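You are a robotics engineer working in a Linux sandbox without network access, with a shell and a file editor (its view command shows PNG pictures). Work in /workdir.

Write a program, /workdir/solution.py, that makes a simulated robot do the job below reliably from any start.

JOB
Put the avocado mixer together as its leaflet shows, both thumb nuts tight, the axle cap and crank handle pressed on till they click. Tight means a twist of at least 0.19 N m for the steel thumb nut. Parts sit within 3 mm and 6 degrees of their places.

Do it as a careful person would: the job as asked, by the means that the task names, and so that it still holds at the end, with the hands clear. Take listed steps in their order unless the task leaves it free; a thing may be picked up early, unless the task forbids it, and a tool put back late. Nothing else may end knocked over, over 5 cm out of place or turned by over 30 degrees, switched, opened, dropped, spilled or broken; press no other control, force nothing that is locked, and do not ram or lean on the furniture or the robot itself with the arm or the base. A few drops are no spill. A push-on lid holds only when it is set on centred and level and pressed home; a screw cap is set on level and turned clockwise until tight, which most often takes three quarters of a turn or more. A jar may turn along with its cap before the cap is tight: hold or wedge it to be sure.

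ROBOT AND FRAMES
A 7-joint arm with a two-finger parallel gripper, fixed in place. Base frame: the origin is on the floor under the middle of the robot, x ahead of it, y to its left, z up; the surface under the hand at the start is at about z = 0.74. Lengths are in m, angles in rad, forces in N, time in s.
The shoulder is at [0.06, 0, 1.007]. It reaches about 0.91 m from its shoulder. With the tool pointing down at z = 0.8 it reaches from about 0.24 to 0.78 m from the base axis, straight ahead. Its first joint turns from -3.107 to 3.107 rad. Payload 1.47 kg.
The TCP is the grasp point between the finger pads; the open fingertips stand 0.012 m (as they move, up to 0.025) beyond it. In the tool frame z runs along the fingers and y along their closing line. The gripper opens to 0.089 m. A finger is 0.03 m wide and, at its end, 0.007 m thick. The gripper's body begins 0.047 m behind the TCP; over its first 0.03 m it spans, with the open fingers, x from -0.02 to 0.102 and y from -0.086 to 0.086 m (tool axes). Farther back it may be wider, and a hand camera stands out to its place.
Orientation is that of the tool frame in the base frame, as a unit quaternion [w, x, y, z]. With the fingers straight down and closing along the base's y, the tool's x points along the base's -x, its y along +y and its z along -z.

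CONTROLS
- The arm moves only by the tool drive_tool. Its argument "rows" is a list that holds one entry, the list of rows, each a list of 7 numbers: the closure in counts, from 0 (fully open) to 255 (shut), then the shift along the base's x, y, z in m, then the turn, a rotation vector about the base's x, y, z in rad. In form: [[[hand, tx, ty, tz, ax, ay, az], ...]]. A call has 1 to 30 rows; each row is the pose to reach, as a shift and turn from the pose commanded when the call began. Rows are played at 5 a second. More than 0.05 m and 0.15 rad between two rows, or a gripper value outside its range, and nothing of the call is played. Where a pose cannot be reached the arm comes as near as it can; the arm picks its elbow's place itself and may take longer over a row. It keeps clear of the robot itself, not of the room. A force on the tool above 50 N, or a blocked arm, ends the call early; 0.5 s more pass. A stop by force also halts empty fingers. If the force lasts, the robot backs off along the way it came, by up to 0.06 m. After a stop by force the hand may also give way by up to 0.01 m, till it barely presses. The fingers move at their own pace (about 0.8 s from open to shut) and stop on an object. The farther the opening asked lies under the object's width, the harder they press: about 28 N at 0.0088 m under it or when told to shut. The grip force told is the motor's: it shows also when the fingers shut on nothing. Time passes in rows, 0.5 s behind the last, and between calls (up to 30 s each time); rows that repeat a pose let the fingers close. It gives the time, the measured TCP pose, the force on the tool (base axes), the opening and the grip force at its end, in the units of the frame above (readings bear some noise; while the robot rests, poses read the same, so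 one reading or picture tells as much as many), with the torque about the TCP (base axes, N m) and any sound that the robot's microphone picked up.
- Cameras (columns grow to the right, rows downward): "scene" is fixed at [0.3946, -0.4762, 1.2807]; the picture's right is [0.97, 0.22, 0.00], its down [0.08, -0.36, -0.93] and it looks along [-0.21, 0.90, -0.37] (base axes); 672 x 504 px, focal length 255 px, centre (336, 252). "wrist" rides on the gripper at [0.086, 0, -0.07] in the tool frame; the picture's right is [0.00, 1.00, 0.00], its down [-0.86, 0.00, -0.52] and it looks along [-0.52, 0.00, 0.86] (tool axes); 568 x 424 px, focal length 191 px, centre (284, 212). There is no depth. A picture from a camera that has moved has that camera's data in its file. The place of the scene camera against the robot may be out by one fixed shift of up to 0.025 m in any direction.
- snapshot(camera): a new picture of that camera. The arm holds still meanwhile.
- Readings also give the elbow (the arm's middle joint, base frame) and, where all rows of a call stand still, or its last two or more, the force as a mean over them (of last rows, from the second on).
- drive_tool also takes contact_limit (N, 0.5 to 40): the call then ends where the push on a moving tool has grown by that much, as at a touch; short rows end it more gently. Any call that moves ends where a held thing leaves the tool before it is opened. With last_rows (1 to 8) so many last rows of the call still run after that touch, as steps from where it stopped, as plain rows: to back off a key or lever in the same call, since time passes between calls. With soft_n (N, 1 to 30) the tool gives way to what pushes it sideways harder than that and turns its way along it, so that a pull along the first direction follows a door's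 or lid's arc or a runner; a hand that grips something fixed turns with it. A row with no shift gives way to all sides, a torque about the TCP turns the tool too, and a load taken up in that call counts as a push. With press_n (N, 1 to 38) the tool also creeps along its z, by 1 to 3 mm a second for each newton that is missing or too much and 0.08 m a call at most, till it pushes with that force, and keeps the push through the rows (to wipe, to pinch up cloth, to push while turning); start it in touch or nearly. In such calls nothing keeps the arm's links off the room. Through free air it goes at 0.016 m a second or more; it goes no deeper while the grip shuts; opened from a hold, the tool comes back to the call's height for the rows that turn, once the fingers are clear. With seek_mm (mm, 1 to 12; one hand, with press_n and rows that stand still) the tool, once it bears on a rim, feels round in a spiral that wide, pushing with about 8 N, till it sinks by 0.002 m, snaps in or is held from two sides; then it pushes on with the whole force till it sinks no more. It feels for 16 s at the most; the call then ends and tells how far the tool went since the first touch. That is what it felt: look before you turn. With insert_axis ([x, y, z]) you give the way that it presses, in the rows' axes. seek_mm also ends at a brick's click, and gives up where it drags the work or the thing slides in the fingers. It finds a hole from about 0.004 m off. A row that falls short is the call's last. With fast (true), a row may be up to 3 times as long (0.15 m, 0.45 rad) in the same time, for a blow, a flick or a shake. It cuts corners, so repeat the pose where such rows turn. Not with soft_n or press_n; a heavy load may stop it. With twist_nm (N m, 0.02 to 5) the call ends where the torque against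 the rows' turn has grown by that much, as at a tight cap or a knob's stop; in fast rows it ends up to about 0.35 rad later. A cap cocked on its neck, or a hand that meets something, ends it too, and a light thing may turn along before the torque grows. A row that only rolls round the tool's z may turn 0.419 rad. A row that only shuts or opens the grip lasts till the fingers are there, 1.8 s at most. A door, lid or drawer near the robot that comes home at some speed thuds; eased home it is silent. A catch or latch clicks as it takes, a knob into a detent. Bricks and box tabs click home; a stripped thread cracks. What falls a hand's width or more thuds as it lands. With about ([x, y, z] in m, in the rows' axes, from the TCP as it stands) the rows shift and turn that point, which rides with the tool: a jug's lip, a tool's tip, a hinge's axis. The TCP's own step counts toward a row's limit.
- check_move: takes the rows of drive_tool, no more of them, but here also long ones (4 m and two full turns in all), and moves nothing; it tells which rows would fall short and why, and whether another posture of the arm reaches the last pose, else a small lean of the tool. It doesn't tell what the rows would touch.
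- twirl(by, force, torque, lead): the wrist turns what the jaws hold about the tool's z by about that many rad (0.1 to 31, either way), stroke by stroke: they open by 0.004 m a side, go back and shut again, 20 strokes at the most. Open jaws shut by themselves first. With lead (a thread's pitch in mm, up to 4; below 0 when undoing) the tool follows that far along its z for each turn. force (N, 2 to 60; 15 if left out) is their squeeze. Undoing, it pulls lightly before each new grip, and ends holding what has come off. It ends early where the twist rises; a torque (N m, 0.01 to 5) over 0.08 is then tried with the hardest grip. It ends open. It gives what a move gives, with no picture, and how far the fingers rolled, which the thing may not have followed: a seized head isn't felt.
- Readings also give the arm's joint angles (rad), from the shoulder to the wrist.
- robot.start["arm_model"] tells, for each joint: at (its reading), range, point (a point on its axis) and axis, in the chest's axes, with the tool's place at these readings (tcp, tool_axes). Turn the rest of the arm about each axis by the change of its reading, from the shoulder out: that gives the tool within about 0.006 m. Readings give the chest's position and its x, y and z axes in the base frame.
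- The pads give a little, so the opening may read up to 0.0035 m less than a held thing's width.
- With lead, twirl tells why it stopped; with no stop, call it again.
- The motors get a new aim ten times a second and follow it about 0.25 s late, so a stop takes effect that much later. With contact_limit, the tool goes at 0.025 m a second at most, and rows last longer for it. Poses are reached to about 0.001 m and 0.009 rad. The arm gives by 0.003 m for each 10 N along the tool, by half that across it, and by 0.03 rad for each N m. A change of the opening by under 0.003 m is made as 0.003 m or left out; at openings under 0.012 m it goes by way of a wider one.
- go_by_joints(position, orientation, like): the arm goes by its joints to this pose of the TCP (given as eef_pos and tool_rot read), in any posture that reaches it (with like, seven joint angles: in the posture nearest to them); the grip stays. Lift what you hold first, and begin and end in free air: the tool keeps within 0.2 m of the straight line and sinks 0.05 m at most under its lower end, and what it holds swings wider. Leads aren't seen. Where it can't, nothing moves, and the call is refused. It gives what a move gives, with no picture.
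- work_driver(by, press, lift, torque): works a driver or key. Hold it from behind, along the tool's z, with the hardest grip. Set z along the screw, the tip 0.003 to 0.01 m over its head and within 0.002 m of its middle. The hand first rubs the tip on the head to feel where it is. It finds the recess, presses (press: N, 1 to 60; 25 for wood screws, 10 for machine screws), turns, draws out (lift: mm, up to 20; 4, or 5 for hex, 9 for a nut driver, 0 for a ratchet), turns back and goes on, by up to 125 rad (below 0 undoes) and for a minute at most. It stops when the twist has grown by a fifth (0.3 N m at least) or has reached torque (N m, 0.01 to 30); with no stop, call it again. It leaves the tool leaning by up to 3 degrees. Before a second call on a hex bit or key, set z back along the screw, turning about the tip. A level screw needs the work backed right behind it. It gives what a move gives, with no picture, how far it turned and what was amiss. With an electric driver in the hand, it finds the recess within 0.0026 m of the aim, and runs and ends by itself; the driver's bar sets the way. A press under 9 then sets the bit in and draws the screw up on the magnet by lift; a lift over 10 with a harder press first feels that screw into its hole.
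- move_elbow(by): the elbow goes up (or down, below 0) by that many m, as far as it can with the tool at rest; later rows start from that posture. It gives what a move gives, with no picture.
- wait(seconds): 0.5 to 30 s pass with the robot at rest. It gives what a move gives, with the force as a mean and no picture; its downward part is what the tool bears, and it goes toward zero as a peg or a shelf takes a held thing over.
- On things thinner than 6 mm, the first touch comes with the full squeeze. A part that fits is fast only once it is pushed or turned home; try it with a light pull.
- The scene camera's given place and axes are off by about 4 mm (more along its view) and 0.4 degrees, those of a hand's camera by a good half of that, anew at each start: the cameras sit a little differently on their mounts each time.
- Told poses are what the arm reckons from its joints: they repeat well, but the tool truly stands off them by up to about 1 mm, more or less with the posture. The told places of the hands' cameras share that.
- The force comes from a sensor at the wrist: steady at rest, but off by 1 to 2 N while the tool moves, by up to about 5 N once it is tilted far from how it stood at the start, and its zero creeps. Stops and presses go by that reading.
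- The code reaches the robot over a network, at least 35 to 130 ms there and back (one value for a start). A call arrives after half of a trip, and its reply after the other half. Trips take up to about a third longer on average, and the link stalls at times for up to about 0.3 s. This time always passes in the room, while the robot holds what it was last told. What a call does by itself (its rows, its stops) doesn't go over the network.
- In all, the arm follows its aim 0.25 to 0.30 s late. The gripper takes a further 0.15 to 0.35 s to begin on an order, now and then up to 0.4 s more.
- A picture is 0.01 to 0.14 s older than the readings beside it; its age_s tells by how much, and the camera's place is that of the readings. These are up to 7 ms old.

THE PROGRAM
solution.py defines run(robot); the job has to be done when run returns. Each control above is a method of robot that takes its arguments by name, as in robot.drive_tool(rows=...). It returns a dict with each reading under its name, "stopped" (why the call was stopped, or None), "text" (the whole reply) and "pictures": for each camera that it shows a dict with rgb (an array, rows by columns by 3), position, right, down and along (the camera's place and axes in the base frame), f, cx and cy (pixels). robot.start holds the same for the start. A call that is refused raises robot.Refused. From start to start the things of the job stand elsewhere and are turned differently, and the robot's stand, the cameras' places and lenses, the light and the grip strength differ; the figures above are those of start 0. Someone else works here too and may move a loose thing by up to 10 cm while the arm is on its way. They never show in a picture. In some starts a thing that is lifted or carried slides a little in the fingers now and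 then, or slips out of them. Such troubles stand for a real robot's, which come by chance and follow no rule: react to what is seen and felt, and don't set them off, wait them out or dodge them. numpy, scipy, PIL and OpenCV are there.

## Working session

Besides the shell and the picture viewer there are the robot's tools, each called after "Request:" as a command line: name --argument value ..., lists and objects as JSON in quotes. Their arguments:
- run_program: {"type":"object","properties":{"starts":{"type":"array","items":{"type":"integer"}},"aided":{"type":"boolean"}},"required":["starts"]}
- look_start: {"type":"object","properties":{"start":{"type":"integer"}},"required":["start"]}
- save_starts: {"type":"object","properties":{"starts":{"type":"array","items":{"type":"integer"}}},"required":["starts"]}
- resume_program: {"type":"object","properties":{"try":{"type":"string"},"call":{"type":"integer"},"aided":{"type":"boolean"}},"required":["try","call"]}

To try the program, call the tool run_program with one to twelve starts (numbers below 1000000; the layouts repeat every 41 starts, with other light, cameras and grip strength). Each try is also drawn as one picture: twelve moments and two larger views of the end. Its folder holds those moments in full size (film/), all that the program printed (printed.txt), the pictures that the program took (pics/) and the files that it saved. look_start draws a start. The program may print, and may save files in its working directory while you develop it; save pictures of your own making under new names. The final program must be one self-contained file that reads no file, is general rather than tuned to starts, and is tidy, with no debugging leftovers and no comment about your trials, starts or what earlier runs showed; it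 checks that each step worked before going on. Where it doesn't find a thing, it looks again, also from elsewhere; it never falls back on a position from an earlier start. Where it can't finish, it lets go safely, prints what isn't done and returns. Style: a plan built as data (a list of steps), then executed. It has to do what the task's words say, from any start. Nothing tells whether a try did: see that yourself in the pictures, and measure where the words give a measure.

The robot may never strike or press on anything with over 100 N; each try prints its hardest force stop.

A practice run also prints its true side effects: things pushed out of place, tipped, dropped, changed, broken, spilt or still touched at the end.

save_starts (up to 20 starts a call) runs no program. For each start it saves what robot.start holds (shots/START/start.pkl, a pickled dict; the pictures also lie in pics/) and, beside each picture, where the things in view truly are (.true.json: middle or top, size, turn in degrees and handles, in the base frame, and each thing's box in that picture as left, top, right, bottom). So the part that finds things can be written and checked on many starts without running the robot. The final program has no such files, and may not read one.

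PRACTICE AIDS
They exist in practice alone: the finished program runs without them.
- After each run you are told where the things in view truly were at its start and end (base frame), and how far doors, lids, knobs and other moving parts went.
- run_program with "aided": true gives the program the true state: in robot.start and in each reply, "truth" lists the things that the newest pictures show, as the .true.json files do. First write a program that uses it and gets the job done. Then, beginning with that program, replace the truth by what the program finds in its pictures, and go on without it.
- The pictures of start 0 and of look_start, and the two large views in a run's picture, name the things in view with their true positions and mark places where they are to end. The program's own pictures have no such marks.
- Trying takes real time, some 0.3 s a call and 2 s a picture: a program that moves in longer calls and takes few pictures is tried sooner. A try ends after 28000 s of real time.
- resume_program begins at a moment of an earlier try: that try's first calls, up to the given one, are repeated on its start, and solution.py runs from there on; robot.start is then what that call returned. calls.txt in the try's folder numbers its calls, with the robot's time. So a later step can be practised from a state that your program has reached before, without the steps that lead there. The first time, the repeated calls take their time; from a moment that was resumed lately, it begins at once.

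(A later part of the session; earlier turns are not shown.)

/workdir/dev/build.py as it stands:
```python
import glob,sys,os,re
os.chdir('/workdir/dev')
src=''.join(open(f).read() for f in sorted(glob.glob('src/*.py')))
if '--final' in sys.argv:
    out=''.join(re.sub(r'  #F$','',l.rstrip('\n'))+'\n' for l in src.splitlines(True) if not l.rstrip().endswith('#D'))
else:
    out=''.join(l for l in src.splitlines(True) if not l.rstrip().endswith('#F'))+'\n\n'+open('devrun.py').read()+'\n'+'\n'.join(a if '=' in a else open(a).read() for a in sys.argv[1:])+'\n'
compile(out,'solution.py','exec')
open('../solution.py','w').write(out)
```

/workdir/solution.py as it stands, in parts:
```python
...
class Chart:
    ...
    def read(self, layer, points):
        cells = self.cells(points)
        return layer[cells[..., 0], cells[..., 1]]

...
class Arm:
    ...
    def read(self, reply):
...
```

```bash
cd /workdir/dev; cat src/70_grasp.py
```

```text
# ---------------------------------------------------------------- choosing grasps

PAD = 15
HIT = 10
MILD = (0, 8, -8, 16, -16, 24, -24)
STEEP = MILD + (34, -34, 45, -45, 55, -55)
ANY_PITCH = STEEP + tuple(sign * pitch for pitch in (40, 50, 70, 90, 110, 125, 135, 145, 180) for sign in (1, -1))
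MOST_LEAN = 58 * DEG


@dataclass
class Grasp:
    """A tool pose in a part's frame, and the middle of the contact there. Grasps of one kind differ only in their direction."""
    grip: Grip
    tool: Pose
    contact: np.ndarray
    kind: tuple

    @property
    def width(self):
        return self.grip.width * MM

    @property
    def opened(self):
        return min(self.width + 12 * MM, FULL_OPENING)

    @property
    def eased(self):
        return max(self.width + 7 * MM, 14 * MM)


def cheapest(options, surcharge, enough):
    """Of (cost, option) pairs, the (total, result) with the least total. surcharge gives an option's
    further cost and its result; it is called for the cheap ones first, until enough of them were possible."""
    best, possible = (np.inf, None), 0
    for cost, option in sorted(options, key=lambda entry: entry[0]):
        if cost >= best[0] or possible >= enough:
            break
        extra, result = surcharge(option)
        possible += extra < np.inf
        if cost + extra < best[0]:
            best = cost + extra, result
    return best


def pad_places(grip, pitch):
    """Ways to lay the pads on a grip's line at that pitch: (cost, z at which the line meets the pads' end,
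    place along that end, z of the contact's middle, how much deeper the pads go for a sure hold)."""
    low, high = grip.span
    way = np.sign(np.cos(pitch))
    drift = way * np.sin(pitch)
    for depth, along in itertools.product((0, 1.5, 4, 8, -4), (0, 7, -7, 11, -11, 13, -13)):
        first, last = max(0, -depth), min((PAD - np.sign(drift) * along) / max(abs(drift), 1e-9), high - low - depth)
        middle = (first + last) / 2
        aside = abs(along + drift * middle)
        by_corner = aside > 11.5
        if last - first >= 4 and aside < 13.2 and (depth >= 0 or not grip.wall):
            z = low + depth if way > 0 else high - depth
            cost = 5 / (last - first) - 5 / (high - low) + (aside / PAD) ** 2 + 0.03 * abs(depth) + 3 * by_corner
            yield cost, z, along, z + way * middle, max(0, 2 - middle * abs(np.cos(pitch)))


def grasps(part, grips, pitches):
    """(cost, grasp) for the ways to take a part with the fingers closing about level."""
    for grip, pitch in itertools.product(grips, np.array(pitches) * DEG):
        frame, places = Pose(R=lying(*grip.frame)), list(pad_places(grip, pitch))
        up = (part.pose @ frame).R[2]
        level = bearing(up) + 90 * DEG if grip.closings == ALL_ROUND and np.hypot(*up[:2]) > 0.05 else 0
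        for closing in np.array(grip.closings) * DEG + level:
            tool = pointing_down(np.zeros(3), closing + 90 * DEG, pitch).turned(grip.wall * DEG * unit(np.cross(UP, [*grip.at, 0])))
            skew = abs(tool.R[:, 1] @ up)
            if skew < np.sin(32 * DEG) and tool.axis @ up < -np.cos(MOST_LEAN):
                for cost, z, along, middle, deeper in places:
                    tip = np.array([along * MM, 0, fingertip(grip.width * MM) - deeper * MM])
                    pose = frame @ tool.shifted(np.array([*grip.at, z]) * MM - tool.R @ tip)
                    kind = tuple(np.round(pose.inverse()([UP, -UP]).ravel(), 4))
                    cost += min(abs(pitch) / (12 * DEG), 3) + 2 * (tool.axis @ up + 1) + grip.doubt
                    cost += 0 if grip.wall else 10 * skew + abs(grip.at[0]) / 20
                    yield cost, Grasp(grip, pose, frame(np.array([*grip.at, middle]) * MM), kind)


def fingers_pass(part, grasp):
    """Whether the fingers get straight down to a grasp without meeting the part itself."""
    if grasp.grip.wall:
        return True
    fingers = grasp.tool(finger_skin(grasp.opened))
    points = np.vstack([grasp.tool(finger_skin(grasp.width + 4 * MM))] + [fingers + part.pose.R[2] * h * MM for h in (5, 11, 18, 26, 35)])
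    points = points[np.linalg.norm(points - part.shape.middle, axis=1) < part.shape.size + 2 * MM]
    return not len(points) or part.shape.distance(points).min() > 0.9 * MM


def awkwardness(tool, skin, relief, lift):
    """What speaks against a tool pose from which the hand has to rise by lift; infinite if it is ruled out."""
    if not (reachable(tool) and reachable(tool.shifted(UP * lift))):
        return np.inf
    crowding = relief.crowding(np.vstack([tool(skin), forearm_skin(tool)]) - UP * MM)
    strain = float(ramp(stretch(tool.shifted(UP * lift)), ARM_REACH - 0.02, ARM_REACH) + 2 * ramp(standoff(tool), 0.24, ARM_NEAR)
                   + 2 * ramp(abs(wrist_turn(tool)), 2.0, WRIST_RANGE))
    return crowding + strain + 0.1 * abs(wrist_turn(tool)) if crowding < HIT else np.inf


class Planner:
    """Finds a grasp that suits a part both where it lies and where it is to go."""

    def __init__(self, bench):
        self.bench = bench

    def plan(self, part, grips, pitches, places, lift, any_turn):
        """The cost and the best (grasp, tool pose at the destination), or None. places(grasp) lists (cost, tool pose) there.
        any_turn: it doesn't matter how the part is turned about its axis there."""
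        relief, known = self.bench.relief(part), {}

        def surcharge(grasp):
            tool = part.pose @ grasp.tool
            if not reachable(tool) or (any_turn and known.get(grasp.kind, (0,))[0] == np.inf):
                return np.inf, None
            cost = awkwardness(tool, hand_skin(grasp.width, grasp.opened), relief, 0.035)
            if cost == np.inf or not fingers_pass(part, grasp):
                return np.inf, None
            cost += sum(3 for failed in part.failed if tool.angle_to(failed) < 25 * DEG)
            if not (any_turn and grasp.kind in known):
                skin = hand_skin(grasp.width, grasp.eased)
                known[grasp.kind] = cheapest(places(grasp), lambda there: (awkwardness(there, skin, relief, lift), there), 30)
            return cost + known[grasp.kind][0], (grasp, known[grasp.kind][1])

        best = cheapest(grasps(part, grips, pitches), surcharge, 60)
        log("   plan", part.name, len(pitches), "%.1f" % best[0], *(["pitch %.0f" % (np.arctan2(best[1][0].tool.R[2, 0], -best[1][0].tool.R[2, 2]) / DEG), best[1][0].grip.width, (best[1][0].contact / MM).round(1), "roll %.0f %.0f" % (wrist_turn(part.pose @ best[1][0].tool) / DEG, wrist_turn(best[1][1]) / DEG)] if best[1] else []))  #D
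        return best

    def to_seat(self, part, seat, entry, pitches):
        """A plan to bring a part straight down on its seat, turned any way that its symmetry allows; a fallen shaft, any way at all."""
        relief, skin = self.bench.relief(part), seat(part.bulk.skin)
        inward = -heading(azimuth(seat.p))
        lift = max(entry, *(relief.depth(relief.exact, skin + inward * gap) for gap in (0.02, 0.04, 0.06))) + 10 * MM
        period = 0 if part.home and part.pose.tilt > 25 * DEG else part.period
        seats = [seat @ upright(np.zeros(3), yaw) for yaw in np.arange(0, FULL - 0.01, period or 15 * DEG)]
        return self.plan(part, part.grips, pitches, lambda grasp: [(0, turned @ grasp.tool) for turned in seats], lift, not period)[1]

    def free_spots(self, part, near):
        """Bare spots within easy reach, in various turns, on which a part can be set down: (cost, further cost
        of taking it up again aslant if it lies with its top along the spot's x, pose of the spot)."""
        room, places, relief = self.bench.room(part), WORLD.places(), self.bench.relief(part)
        corners = part.bulk.corners - part.bulk.middle
        spare = room - (corners[:, 1] if is_bar(part) else np.hypot(*corners[:, :2].T)).max()
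        reach = np.linalg.norm((places - SHOULDER)[..., :2], axis=-1)
        cost = 3 * np.linalg.norm(places - flat(near), axis=-1) + 2 * ramp(spare, 0.06, 0.005) + 2 * ramp(reach, 0.6, 0.68)
        cost += 3 * self.bench.behind_stand(places)
        cost[(spare < 5 * MM) | (reach < 0.36) | (reach > 0.68)] = np.inf
        aslant, skin, spots = pointing_down((0.02, 0, 0.03), HALF, 54 * DEG), hand_skin(40 * MM), []
        while len(spots) < 7 * 12 and cost.min() < np.inf:
            cell = np.unravel_index(np.argmin(cost), cost.shape)
            for yaw in np.arange(12) * 30 * DEG:
                spot = upright(at_height(places[cell], TABLE), yaw)
                if not is_bar(part) or WORLD.read(room, spot(part.bulk.skin)).min() > 8 * MM:
                    spots.append((float(cost[cell]), min(awkwardness(spot @ aslant, skin, relief, 0.035), 20), spot))
            cost[WORLD.around(places[cell], 0.06)] = np.inf
        return spots

    @staticmethod
    def rests_on(part, grasp, spots, rest):
        """(cost, tool pose) for setting a grasped part on these spots in that way of lying. If need be it is let go
        from a little height, or so little aslant that it rights itself."""
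        turns = [turn(grasp.tool.R[:, 1] * sign * rest[1] * DEG) for sign in (1, -1)]
        if part.period > HEX or any(grasp.grip.frame):
            turns = [lying(*rest)]
        pose = Pose(R=min(turns, key=lambda rotation: rotation[2] @ grasp.tool.axis))
        standing = pose.tilt < 25 * DEG
        ways, places = [(0, pose.turned(UP * (0 if standing else -bearing(pose.axis))))], []
        if standing and part.period <= HEX:
            lean = turn_vector(turn_between(pose.R @ grasp.tool.axis, -UP))
            ways.append((2, pose.turned(lean * min(1, part.shape.tipping / 2 / (np.linalg.norm(lean) + 1e-9)))))
        for doubt, pose in ways:
            tool = pose.shifted(-at_height(pose(part.shape.middle), pose(part.shape.corners)[:, 2].min())) @ grasp.tool
            drop = max(0, 1.5 * MM - tool(hand_skin(grasp.width, grasp.opened))[:, 2].min())
            if drop < (7 if standing else 13) * MM and tool.axis[2] < -np.cos(MOST_LEAN) and abs(tool.R[2, 1]) < 0.35:
                places += [(cost + doubt + 0.5 * drop / MM + (0 if standing else again), spot @ tool.shifted(UP * drop))
                           for cost, again, spot in spots]
        return places

    def to_table(self, part, limit, seat=None):
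        """A plan to set a part down within easy reach, as upright as one move under that cost can make it,
        and so turned that the wrist need not roll far between there and the seat."""
        spots, options = self.free_spots(part, part.middle), []

        def askew(pose):
            roll = wrap(pose.yaw - azimuth(pose.p) - seat.yaw + azimuth(seat.p)) if seat and part.period == FULL else 0
            return 6 * float(ramp(abs(roll), 90 * DEG, HALF))

        def places(grasp):
            return [(cost + askew(tool @ grasp.tool.inverse()), tool) for cost, tool in self.rests_on(part, grasp, spots, rest)]

        for rest in sorted(part.rests, key=lambda angles: np.hypot(*angles)):
            options.append(self.plan(part, [*part.grips, *part.spare], ANY_PITCH, places, 0.04, part.period <= HEX))
            if options[-1][0] < limit:
                break
        return min(options, key=lambda option: option[0])[1]

    def out_of_hand(self, part, grasp, near):
        """A tool pose in which the part in the fingers can be set down, or None."""
        relief, skin, spots = self.bench.relief(), hand_skin(grasp.width, grasp.opened), self.free_spots(part, near)
        places = [(cost + np.hypot(*rest) / 20, tool) for rest in part.rests for cost, tool in self.rests_on(part, grasp, spots, rest)]
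        return cheapest(places, lambda tool: (awkwardness(tool, skin, relief, 0.04), tool), 30)[1]

    def to_press(self, point, opening):
        """A tool pose with the fingertips on a point, or None."""
        relief, skin, options = self.bench.relief(), hand_skin(opening), []
        for roll, pitch in itertools.product(range(-120, 121, 15), (0, 10, 20, 30)):
            tool = pointing_down(np.zeros(3), azimuth(point) + roll * DEG, pitch * DEG)
            options.append((pitch / 4, tool.shifted(point - tool((-PAD * MM if pitch else 0, 0, fingertip(opening))))))
        return cheapest(options, lambda tool: (awkwardness(tool.shifted(UP * 3 * MM), skin, relief, 0.03), tool), 40)[1]

    def to_screw(self, nut):
        """The first tool pose and the angle of the longest clockwise stroke that there is room for, or None."""
        relief, grip, strokes = self.bench.relief(nut), nut.grips[0], []
        skin, seat = hand_skin(grip.width * MM, (grip.width + 7) * MM), self.bench.stand.pose(nut.seat.p)
        for pitch in (0, 10, 20, 28, 36):
            tool = pointing_down(np.zeros(3), 0, pitch * DEG)
            tool = tool.shifted(UP * 4.5 * MM - tool((-min(pitch / 2.5, 11) * MM, 0, fingertip(grip.width * MM))))
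            tool = tool.shifted(UP * (4.5 * MM - tool(finger_skin(grip.width * MM))[:, 2].min()))
            tools = [upright(seat, azimuth(seat) + roll * DEG) @ tool for roll in range(130, -131, -5)]
            free = [reachable(pose.shifted(UP * 0.02)) and relief.depth(relief.near, pose(skin)) < 0 for pose in tools]
            for clear, run in itertools.groupby(range(len(tools)), free.__getitem__):
                run = list(run)
                if clear and len(run) > 6:
                    strokes.append((min(len(run), 16) - pitch / 4 + len(run) / 100, tools[run[0]], (len(run) - 1) * 5 * DEG))
        return max(strokes, key=lambda stroke: stroke[0])[1:] if strokes else None


# ---------------------------------------------------------------- bringing the stand within reach

EASY_REACH = 0.64
TRAIL = 0.21
PULL = 0.015


def post_of(pose, side):
    return pose(side * POST * MM * EX)


def overreach(pose):
    """How far the posts stand beyond easy reach; the farther one counts most."""
    return float(np.sort([max(0, radius(post_of(pose, side)) - EASY_REACH) for side in (1, -1)]) @ (0.4, 1))


def trailed(pose, side, shift):
    """The stand's pose after a short pull at one of its posts, which it follows like a trailer."""
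    axis = unit(TRAIL * side * pose.R[:, 0] + shift)
    return upright(post_of(pose, side) + shift - POST * MM * axis, bearing(side * axis))


def plan_pulls(bench):
    """The (side, direction) of the pulls that bring both posts as near as the room on the table allows.
    With the bowl on it, the stand leaves room for the hand beside the bars."""
    start, room = bench.stand.pose, bench.room(bench.stand, *bench.fitted())
    outline = along_ring(bench.stand.shape.blocks[0].low, 8 * MM)[0]
    lack = np.maximum(7 * MM - room + distance_to(room > 0), 0)
    if bench.fitted():
        bars = [(part.shape, part.pose) for part in bench.known() if is_bar(part) and not part.seat]
        lack = np.maximum(lack, 30 * MM - distance_to(covered(bars)))

    def crowding(pose):
        return WORLD.read(lack, pose(outline)).sum()

    beam = [(overreach(start), 0, start, [])]
    best = (overreach(start) - 8 * MM, [])
    for _ in range(20):
        grown = {}
        for (_, effort, pose, moves), side, angle in itertools.product(beam, (1, -1), np.arange(12) * 30 * DEG):
            new = trailed(pose, side, PULL * heading(angle))
            if radius(post_of(pose, side)) < 0.79 and crowding(new) <= max(crowding(pose), 5 * MM):
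                same = moves and moves[-1][0] == side and abs(wrap(moves[-1][1] - angle)) < 40 * DEG
                spent = effort + (0.7 if same else 3.5) * MM
                entry = (overreach(new) + spent, spent, new, moves + [(side, angle)])
                key = (*np.round(new.p[:2] / 0.009), round(new.yaw / (4 * DEG)))
                grown[key] = min(grown.get(key, entry), entry, key=lambda option: option[0])
        beam = sorted(grown.values(), key=lambda option: option[0])[:50]
        if beam and beam[0][0] < best[0]:
            best = beam[0][0], beam[0][3]
    return best[1]


def pulling_pose(bench, side, shift):
    """A tool pose that holds a post for a pull, with the pads across the pull where the reach allows; or None."""
    post, relief, skin = post_of(bench.stand.pose, side), bench.relief(), hand_skin(30 * MM)
    options = []
    for roll, pitch in itertools.product(range(-105, 106, 15), (0, 10, 20, 30, 38)):
        tool = pointing_down(np.zeros(3), azimuth(post) + roll * DEG, pitch * DEG)
        tool = tool.shifted(post + UP * 0.13 - tool((-pitch / 3.5 * MM, 0, fingertip(8 * MM))))
        options.append((pitch / 15 + 2 * abs(heading(azimuth(post) + roll * DEG) @ unit(shift)), tool))
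    return cheapest(options, lambda tool: (awkwardness(tool, skin, relief, 0.065) if reachable(tool.shifted(shift + UP * 0.065))
                                           else np.inf, tool), 40)[1]
```

```bash
cd /workdir/dev; cat src/80_skills.py; python sm.py 038 | grep -v "^==" | head -30
```

```text
# ---------------------------------------------------------------- doing the steps

SEATED = 1.5 * MM
THREAD = 1.1 * MM
SNUG, TIGHT = 0.11, 0.23
TWISTS = [(angle * DEG, np.zeros(3)) for angle in (7, -7, 14, -14, 21, -21, 28, -28, 0)]
HOPS = [(0, shift) for shift in (*circle(1.4, 0, count=6), *circle(2.8, 0, count=10), np.zeros(3))]


@dataclass
class Step:
    """A part goes straight down to a place (mm) on another. It first meets that part entry mm above the place.
    yaw: its turn (deg) on the stand; keyed: it has to match the hexagon that it goes on.
    finish: the Fitter's method that brings it home, from up to short mm above its place.
    nearer: the stand is first drawn nearer, into the room that the earlier parts have left."""
    part: str
    onto: str
    place: tuple
    entry: float
    yaw: float = 0
    keyed: bool = False
    finish: str = None
    short: float = 0
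    nearer: bool = False


class Fitter:
    """Carries out the steps."""

    def __init__(self, robot):
        self.arm, self.bench = Arm(robot), Bench()
        self.pilot, self.planner = Pilot(self.arm, self.bench), Planner(self.bench)
        self.eye = Eye(self.pilot)
        self.spin = 0

    def prepare(self):
        """Finds everything and brings the stand within reach, with its crank end to the robot."""
        arm, eye, stand = self.arm, self.eye, self.bench.stand
        arm.move(arm.aim.at(max(arm.aim.p[2], SURVEY_HEIGHT)))
        arm.unwind(1.0)
        eye.find_stand()
        eye.take_stock()
        eye.calibrate()
        eye.inspect(reach=8 * MM)
        self.draw_near()
        if abs(wrap(stand.pose.yaw - azimuth(stand.pose.p) + 150 * DEG)) > 90 * DEG:
            stand.pose = stand.pose.turned(UP * HALF)

    def draw_near(self):
        for _ in range(9):
            pulls = plan_pulls(self.bench) if overreach(self.bench.stand.pose) > 15 * MM else []
            log("pulls", "%.0f" % (overreach(self.bench.stand.pose) / MM), [(side, round(angle / DEG)) for side, angle in pulls])  #D
            if not (pulls and self.drag(pulls)):
                return

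    def drag(self, pulls):
        """Makes the first few pulls at the stand. Returns whether a post could be held for them."""
        arm, stand, (side, first) = self.arm, self.bench.stand, pulls[0]
        shifts = [PULL * heading(angle) for _, angle in
                  itertools.takewhile(lambda pull: pull[0] == side and abs(wrap(pull[1] - first)) < 70 * DEG, pulls[:4])]
        tool = pulling_pose(self.bench, side, sum(shifts))
        if not tool:
            return False
        arm.order_opening(30 * MM)
        self.pilot.go_over(tool)
        if self.pilot.descend(tool, 5):
            arm.set_opening(0)
            zero, start = arm.rest(), arm.here.p
            path = [tool.shifted(shift) for shift in np.cumsum(shifts, 0)]
            arm.touch(path[-1], 20, path[:-1])
            log("   dragged", arm.force.round(1), arm.reply["ft_torque"], arm.stop[:40], "w %.1f" % (arm.opening / MM))  #D
            arm.push(0, zero)
            log("   DRAG", side, stand.pose.p[:2].round(4), "%.1f" % (stand.pose.yaw / DEG), (arm.here.p - start)[:2].round(4), "tool %.0f" % (lean_of(tool)[1] / DEG))  #D
            for _ in range(4):
                self.bench.move_stand(trailed(stand.pose, side, flat(arm.here.p - start) / 4))
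            arm.set_opening(30 * MM)
        arm.lift(0.065)
        self.eye.inspect(reach=20 * MM)
        log("   DRAGGED", stand.pose.p[:2].round(4), "%.1f" % (stand.pose.yaw / DEG))  #D
        return True

    def pick(self, part, grasp):
        arm, pilot, tool = self.arm, self.pilot, part.pose @ grasp.tool
        arm.order_opening(grasp.opened)
        pilot.go_over(tool)
        if not self.eye.still_there(part):
            raise Trouble("it has been moved")
        if not pilot.descend(tool, 5) and np.linalg.norm(arm.here.p - tool.p) > 2.5 * MM:
            part.note_miss(tool)
            raise Trouble("the fingers met something on their way down")
        miss = (tool.p - arm.here.p) @ tool.R * (1, 0, 1)
        arm.set_opening(0)
        log("   picked w %.1f" % (arm.opening / MM), (miss / MM).round(1), arm.force.round(1))  #D
        if not max(grasp.width - 4 * MM, 2 * MM) < arm.opening < grasp.width + 3 * MM:
            arm.set_opening(grasp.opened)
            part.note_miss(tool)
            raise Trouble("the fingers did not close on it as they should")
        pilot.carry(part, grasp, grasp.tool.inverse().shifted(miss))
        part.pose, part.handled, arm.clicked = None, True, False
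        part.failed.append(tool)
        if not arm.lift(0.028):
            raise Trouble("it does not come up")
        part.failed.pop()

    def let_go(self, opening):
        """Opens the fingers, and notes the part where it was."""
        part = self.pilot.part
        part.pose = self.arm.here @ self.pilot.hold
        part.last_seen = part.middle
        self.pilot.carry(None)
        self.arm.set_opening(opening)

    def put_down(self, tool):
        """Sets the part in the fingers on the table, with the tool in that pose or higher."""
        grasp = self.pilot.grasp
        self.pilot.go_over(tool)
        self.pilot.descend(tool.shifted(-UP * 0.7 * MM), 4)
        self.let_go(grasp.opened)
        self.arm.lift(0.03)

    def barred_parts(self):
        """The parts that will be hard to get at once the mixer has grown: small ones far behind it, and bars close beside it."""
        bench = self.bench
        return [part for part in bench.known() if part.spare and (
            np.linalg.norm(part.middle - bench.stand.pose.p) < 0.105 if is_bar(part)
            else radius(part.middle) > 0.66 and bench.behind_stand(part.middle))]

    def bring_forward(self, part):
        self.eye.locate(part)
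        plan = self.planner.to_table(part, HIT)
        if plan:
            self.pick(part, plan[0])
            self.put_down(plan[1])

    def fetch(self, part, step):
        """Picks a part up for its step, first setting it upright or nearer if need be. Returns the turn that it will have on its seat."""
        for moves in range(5):
            self.eye.locate(part)
            seat = self.seat_for(step)[0]
            plan = self.planner.to_seat(part, seat, step.entry * MM, MILD)
            if not plan and (part.home or moves > (0 if part.pose.tilt < 25 * DEG else 2)):
                plan = self.planner.to_seat(part, seat, step.entry * MM, STEEP)
            held = part.home and not part.handled
            detour = None if plan or held else self.planner.to_table(part, np.inf if moves else HIT, seat)
            plan = plan or detour or self.planner.to_seat(part, seat, step.entry * MM, STEEP)
            if not plan:
                self.eye.survey(4 * DEG)
                self.draw_near()
                break
            grasp, tool = plan
            self.pick(part, grasp)
            if not detour:
                return wrap((tool @ grasp.tool.inverse()).yaw - seat.yaw)
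            self.put_down(tool)
        raise Trouble("there is no way to take it to its place")

    def seat_for(self, step, spin=0.0):
        """A part's pose on its seat, and how far to the side of that its way down begins."""
        stand, onto, place = self.bench.stand, self.bench.parts[step.onto], np.array(step.place) * MM
        point = at_height(onto.pose(place), stand.pose((onto.seat or Pose())(place))[2])
        yaw = stand.pose.yaw + step.yaw * DEG
        yaw += wrap(onto.pose.yaw - yaw, HEX) if step.keyed else 0
        return upright(point, yaw + spin), flat(onto.pose.axis) * step.entry * MM

    def bring(self, step):
        """Takes the part in the fingers over its seat and lowers it. Returns how high it is left, or None if it met nothing."""
        pilot, eye = self.pilot, self.eye
        for look in range(2):
            seat, lead = self.seat_for(step, self.spin)
            pilot.go_over((seat @ pilot.hold.inverse()).shifted(lead + UP * (step.entry + 6) * MM))
            if eye.stand_stayed(eye.check_hold()) or look:
                break
            eye.inspect()
        return self.lower(step, seat @ pilot.hold.inverse(), lead)

    def lower(self, step, goal, lead):
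        arm, entry, enough = self.arm, step.entry * MM, SEATED + step.short * MM

        def gap():
            return arm.here.p[2] - goal.p[2]

        def misses(pose, via=()):
            return arm.touch(pose.at(goal.p[2] - 9 * MM), 6, via) and (arm.force - zero)[2] < 2.5

        self.pilot.descend(goal.shifted(lead + UP * (entry + 5 * MM)), 6)
        zero = arm.rest()
        missed = misses(goal, [goal.shifted(lead + UP * max(entry - 3 * MM, 0))])
        remedies = [TWISTS] * step.keyed + [HOPS, None]
        for _ in range(12):
            log("   gap %.1f" % (gap() / MM), ((arm.here.p - goal.p)[:2] / MM).round(1), (arm.force - zero).round(1), "clicked" * arm.clicked)  #D
            if missed or gap() < enough:
                break
            before = gap()
            for _ in range(2):
                arm.push(10, zero)
            if before - gap() < 0.8 * MM:
                if not remedies:
                    break
                self.probe(remedies.pop(0), zero, min(2.5 * MM, gap() - enough + 0.5 * MM))
            missed = gap() > enough and misses(arm.aim)
        if np.linalg.norm(arm.force - zero) > 3:
            arm.push(1, zero)
        return None if missed else gap()

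    def probe(self, offsets, zero, drop):
        """Sets the part down anew at these (turn, shift) offsets till it drops by that much. Without any, the arm feels round by itself."""
        arm = self.arm
        if not offsets:
            return self.seek(zero)
        level = arm.here.p[2]
        arm.push(0, zero)
        start, axis = arm.aim.at(level), (arm.here @ self.pilot.hold).p
        for angle, shift in offsets:
            tried = start.turned(UP * angle, axis).shifted(shift)
            if reachable(tried):
                arm.play(through([arm.aim, arm.aim.at(level + 2 * MM), tried.shifted(UP * 2 * MM)]))
                arm.touch(tried.shifted(-UP * 8 * MM), 6)
                log("   twist", round(angle / DEG), (shift[:2] / MM).round(1), "%.1f" % ((arm.here.p[2] - start.p[2]) / MM))  #D
                if arm.here.p[2] < level - drop:
                    return

    def seek(self, zero):
        self.arm.push(3, zero)
        self.arm.play([self.arm.aim] * 5, press_n=10, seek_mm=4, insert_axis=[0, 0, -1])
        log("   seek", self.arm.stop[:70])  #D
        self.arm.push(3, zero)

    def press(self, part, opening, till_click=False):
        """Presses a part down with the fingertips till it is home or clicks. Returns whether it did."""
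        arm, home = self.arm, self.bench.stand.pose(part.seat(part.shape.peak))
        arm.lift(0.02)
        tool = self.planner.to_press(at_height(home, part.top[2]), opening)
        if not tool:
            raise Trouble("there is no room to press it home")
        arm.set_opening(opening)
        self.pilot.go_over(tool)
        self.pilot.descend(tool.shifted(UP * 5 * MM), 6)
        zero, force, done = arm.rest(), 14, False
        arm.touch(tool.shifted(-UP * 15 * MM), 5)
        for _ in range(30):
            before = arm.here.p[2]
            arm.push(force, zero)
            gap = arm.here.p[2] - tool.p[2] + part.top[2] - home[2]
            log("   press", force, "gap %.1f" % (gap / MM), (arm.force - zero).round(1), "clicked" * arm.clicked)  #D
            stalled = before - arm.here.p[2] < 0.4 * MM and (arm.force - zero)[2] > force - 4
            done = arm.clicked if till_click else stalled and gap < 0.3 * MM
            if done or (stalled and force > 40):
                break
            force += 7 * stalled
        arm.push(0, zero)
        part.pose = self.bench.stand.pose @ part.seat
        return done

    def press_in(self, part):
        self.press(part, 13.5 * MM)

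    def click_on(self, part):
        part.fast = self.arm.clicked or self.press(part, 0, till_click=True)
        if not part.fast:
            raise Trouble("it did not click")

    def screw_on(self, nut):
        """Turns a nut down in strokes, each as long as there is room for, and tightens it."""
        arm, stroke = self.arm, self.planner.to_screw(nut)
        if not stroke:
            raise Trouble("there is no room to turn it")
        (start, angle), axis = stroke, self.bench.stand.pose(nut.seat.p)
        opened, swing = (nut.grips[0].width + 7) * MM, 0.35 if start.axis[2] < -0.999 else 0.14
        log("   stroke %.0f from %.0f lean %.0f" % (angle / DEG, wrist_turn(start) / DEG, 180 - start.tilt / DEG))  #D

        def strokes(first, last, step, sink=0.0):
            angles = np.linspace(first, last, int(np.ceil(abs(last - first) / step)) + 1)[1:]
            return [start.turned(-UP * a, axis).shifted(-UP * sink * (0.6 + a / FULL)) for a in angles]

        def grip():
            arm.set_opening(0)
            if arm.opening < 22 * MM:
                raise Trouble("it is not on its post")

        def go_back(gone):
            arm.set_opening(opened)
            arm.follow(line(arm.aim, start.turned(-UP * gone, axis)) + strokes(gone, 0, swing))

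        def run_down():
            """A quick stroke. Returns whether the torque stopped it."""
            grip()
            arm.play(strokes(0, angle, swing, THREAD), twist_nm=SNUG)
            gone, stopped = wrap(lean_of(start)[1] - lean_of(arm.aim)[1] - angle / 2) + angle / 2, "torque" in arm.stop
            log("   turn %.0f" % (gone / DEG), stopped, arm.torque[2], arm.force.round(1))  #D
            go_back(gone)
            return stopped

        def tighten():
            """A slow stroke, in which the fingers slip in the end. Returns the torque that the nut bore before that."""
            by, zero, torques = min(angle, 56 * DEG), arm.torque[2], []
            grip()
            for pose in strokes(0, by, 7 * DEG, THREAD):
                arm.play([pose])
                torques.append(arm.torque[2] - zero)
            log("   tighten", zero, np.round(torques, 2))  #D
            go_back(by)
            return max(torques[:-2])

        arm.lift(0.015)
        self.pilot.go_over(start)
        if not self.pilot.descend(start, 5):
            raise Trouble("the fingers met something beside it")
        zero = arm.rest()
        grip()
        centring = flat(arm.rest() - zero) / SIDE_STIFFNESS
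        start, axis = start.shifted(centring), axis + centring
        for _ in range(int(9 * FULL / angle)):
            if run_down() and any(tighten() > TIGHT for _ in range(2)):
                nut.pose, nut.fast = self.bench.stand.pose @ nut.seat, True
                return
        raise Trouble("it does not get tight")

    def place(self, part, step):
        """Takes a part to its seat and lets it go there; one that sticks is lifted off and tried again."""
        if self.pilot.part is not part:
            self.spin = self.fetch(part, step)
        for last in (False, False, True):
            gap = self.bring(step)
            if gap is not None and gap < max(SEATED + step.short * MM, last * (step.entry - 3) * MM):
                self.let_go(self.pilot.grasp.eased)
                part.seat = self.bench.stand.pose.inverse() @ upright(self.seat_for(step)[0].p, part.pose.yaw)
                return
            self.arm.lift((step.entry + 8) * MM - (gap or 0))
            self.eye.inspect(self.bench.stand.pose.inverse()(self.seat_for(step)[0].p)[0], 5 * MM)
        raise Trouble("it does not go on")

    def sits(self, part, seat, short=0.0):
        """Whether a part is on a seat, given in the stand's frame, by feel or else by sight. Notes the outcome."""
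        stand = self.bench.stand
        views = self.eye.inspect(0.7 * seat.p[0])
        guide = part.seat and part.name in GUIDES and part.pose
        pose = upright(stand.pose(seat.p), (guide or stand.pose @ seat).yaw)
        part.seat = seat if part.fast or self.eye.seated(part, pose, views, short) else None
        if part.seat:
            part.pose = guide or pose
        return bool(part.seat)

    def fit(self, step):
        """Does one step and checks it. A part that was let go or lost over the stand in an earlier try may be in place."""
        part, stand = self.bench.parts[step.part], self.bench.stand
        if not (part.fast or self.pilot.part) and part.last_seen is not None and self.bench.over_stand(part.last_seen):
            if self.sits(part, part.seat or stand.pose.inverse() @ self.seat_for(step)[0], step.short * MM) and not step.finish:
                return
        if step.nearer and not (part.seat or self.pilot.part):
            self.draw_near()
        if not part.seat:
            self.place(part, step)
        if step.finish and not part.fast:
            getattr(self, step.finish)(part)
        self.arm.lift(0.025)
        if not self.sits(part, part.seat):
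            raise Trouble("it does not sit in its place")

    def recover(self):
        """Frees the hand after a trouble: a part that is still held is set down on a bare spot, or else where it came from."""
        arm, pilot, part = self.arm, self.pilot, self.pilot.part
        if part and not arm.held_width:
            part.last_seen = (arm.here @ pilot.hold)(part.shape.middle)
            if np.linalg.norm(flat(part.last_seen - pilot.source(part.shape.middle))) < 0.02:
                part.pose = pilot.source
            pilot.carry(None)
        elif part:
            arm.lift(0.02)
            self.put_down(self.planner.out_of_hand(part, pilot.grasp, arm.here.p) or pilot.source @ pilot.grasp.tool)
        arm.lift(0.02)

    def withdraw(self):
        """Takes the empty hand up and back from the mixer."""
        self.recover()
        outward = azimuth(self.arm.aim.p)
        rest = pointing_down(at_height(SHOULDER + 0.38 * heading(outward), SURVEY_HEIGHT), outward)
        self.pilot.go_over(within_reach(rest), down=True)
##### 038_start4
 [0 bowl call 121]
    hold 0.54 0.61 [0.3 0.1 2.7] [ 0.1 0.7 -0. ]
 [2 splash guard call 161]
    hold 0.38 0.61 [-0.6 -0. 4. ] [0. 0. 0.]
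 [3 gear deck call 181]
    gap 53.2 [ 0.3 -0.4] [-0.3 0.3 0.1]
    gap 50.2 [ 0.6 -0.7] [-0.5 -0.4 0.2]
    gap 48.6 [ 0.6 -0.8] [-0.4 -1.1 1.3]
    gap 1.8 [-0.2 -0.7] [-1.3 0.6 4.2]
    gap -0.3 [ 0.1 -0.8] [-1.6 -1.7 7.2]
 [4 bushing call 219]
    gap 9.9 [0.5 0.3] [-0.1 0.1 0.8]
    twist 0 [1.4 0. ] -0.1
    twist 0 [0.7 1.2] 0.0
    twist 0 [-0.7 1.2] 0.0
    twist 0 [-1.4 0. ] -0.3
    twist 0 [-0.7 -1.2] -2.2
    gap 7.6 [-0.3 -1.6] [ 0.2 -0. -0.3]
    press 21 gap -0.3 [-3.9 -2.9 18.2]
 [5 short axle call 265]
    hold 0.43 0.50 [-0. -0. -3.] [0. 0. 0.]
    gap 3.0 [-0. -0.1] [-0.1 -0.5 0.9]
    twist 0 [1.4 0. ] -0.1
    twist 0 [0.7 1.2] -0.2
    twist 0 [-0.7 1.2] -0.3
    twist 0 [-1.4 0. ] -0.1
    twist 0 [-0.7 -1.2] -0.2
    twist 0 [ 0.7 -1.2] -0.5
    twist 0 [2.8 0. ] -0.5
```

```bash
cd /workdir/dev; python build.py --final; grep -n "log(\|dev_\|#D\|#F" ../solution.py | grep -v "np.log" | head; python - <<'E'
import ast,re,collections
src=open('/workdir/solution.py').read(); t=ast.parse(src)
names=collections.Counter(re.findall(r'[A-Za-z_]\w*',src))
defs=set()
for n in ast.walk(t):
    if isinstance(n,(ast.FunctionDef,ast.ClassDef)): defs.add(n.name)
    if isinstance(n,ast.Name) and isinstance(n.ctx,ast.Store): defs.add(n.id)
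    if isinstance(n,ast.Attribute) and isinstance(n.ctx,ast.Store): defs.add(n.attr)
print([d for d in defs if names[d]<2])
for f in ast.walk(t):
    if isinstance(f,ast.FunctionDef):
        st={n.id for n in ast.walk(f) if isinstance(n,ast.Name) and isinstance(n.ctx,ast.Store)}|{a.arg for a in f.args.args}
        ld={n.id for n in ast.walk(f) if isinstance(n,ast.Name) and isinstance(n.ctx,ast.Load)}
        u=st-ld-{'_','self'}
        if u: print(f.name,u)
print(max(map(len,src.splitlines())), sum(len(l)>130 for l in src.splitlines()))
E
python build.py
```

```text
['__call__', '__matmul__']
colour_shares {'row'}
sky {'layer'}
shares {'layer'}
144 21
```

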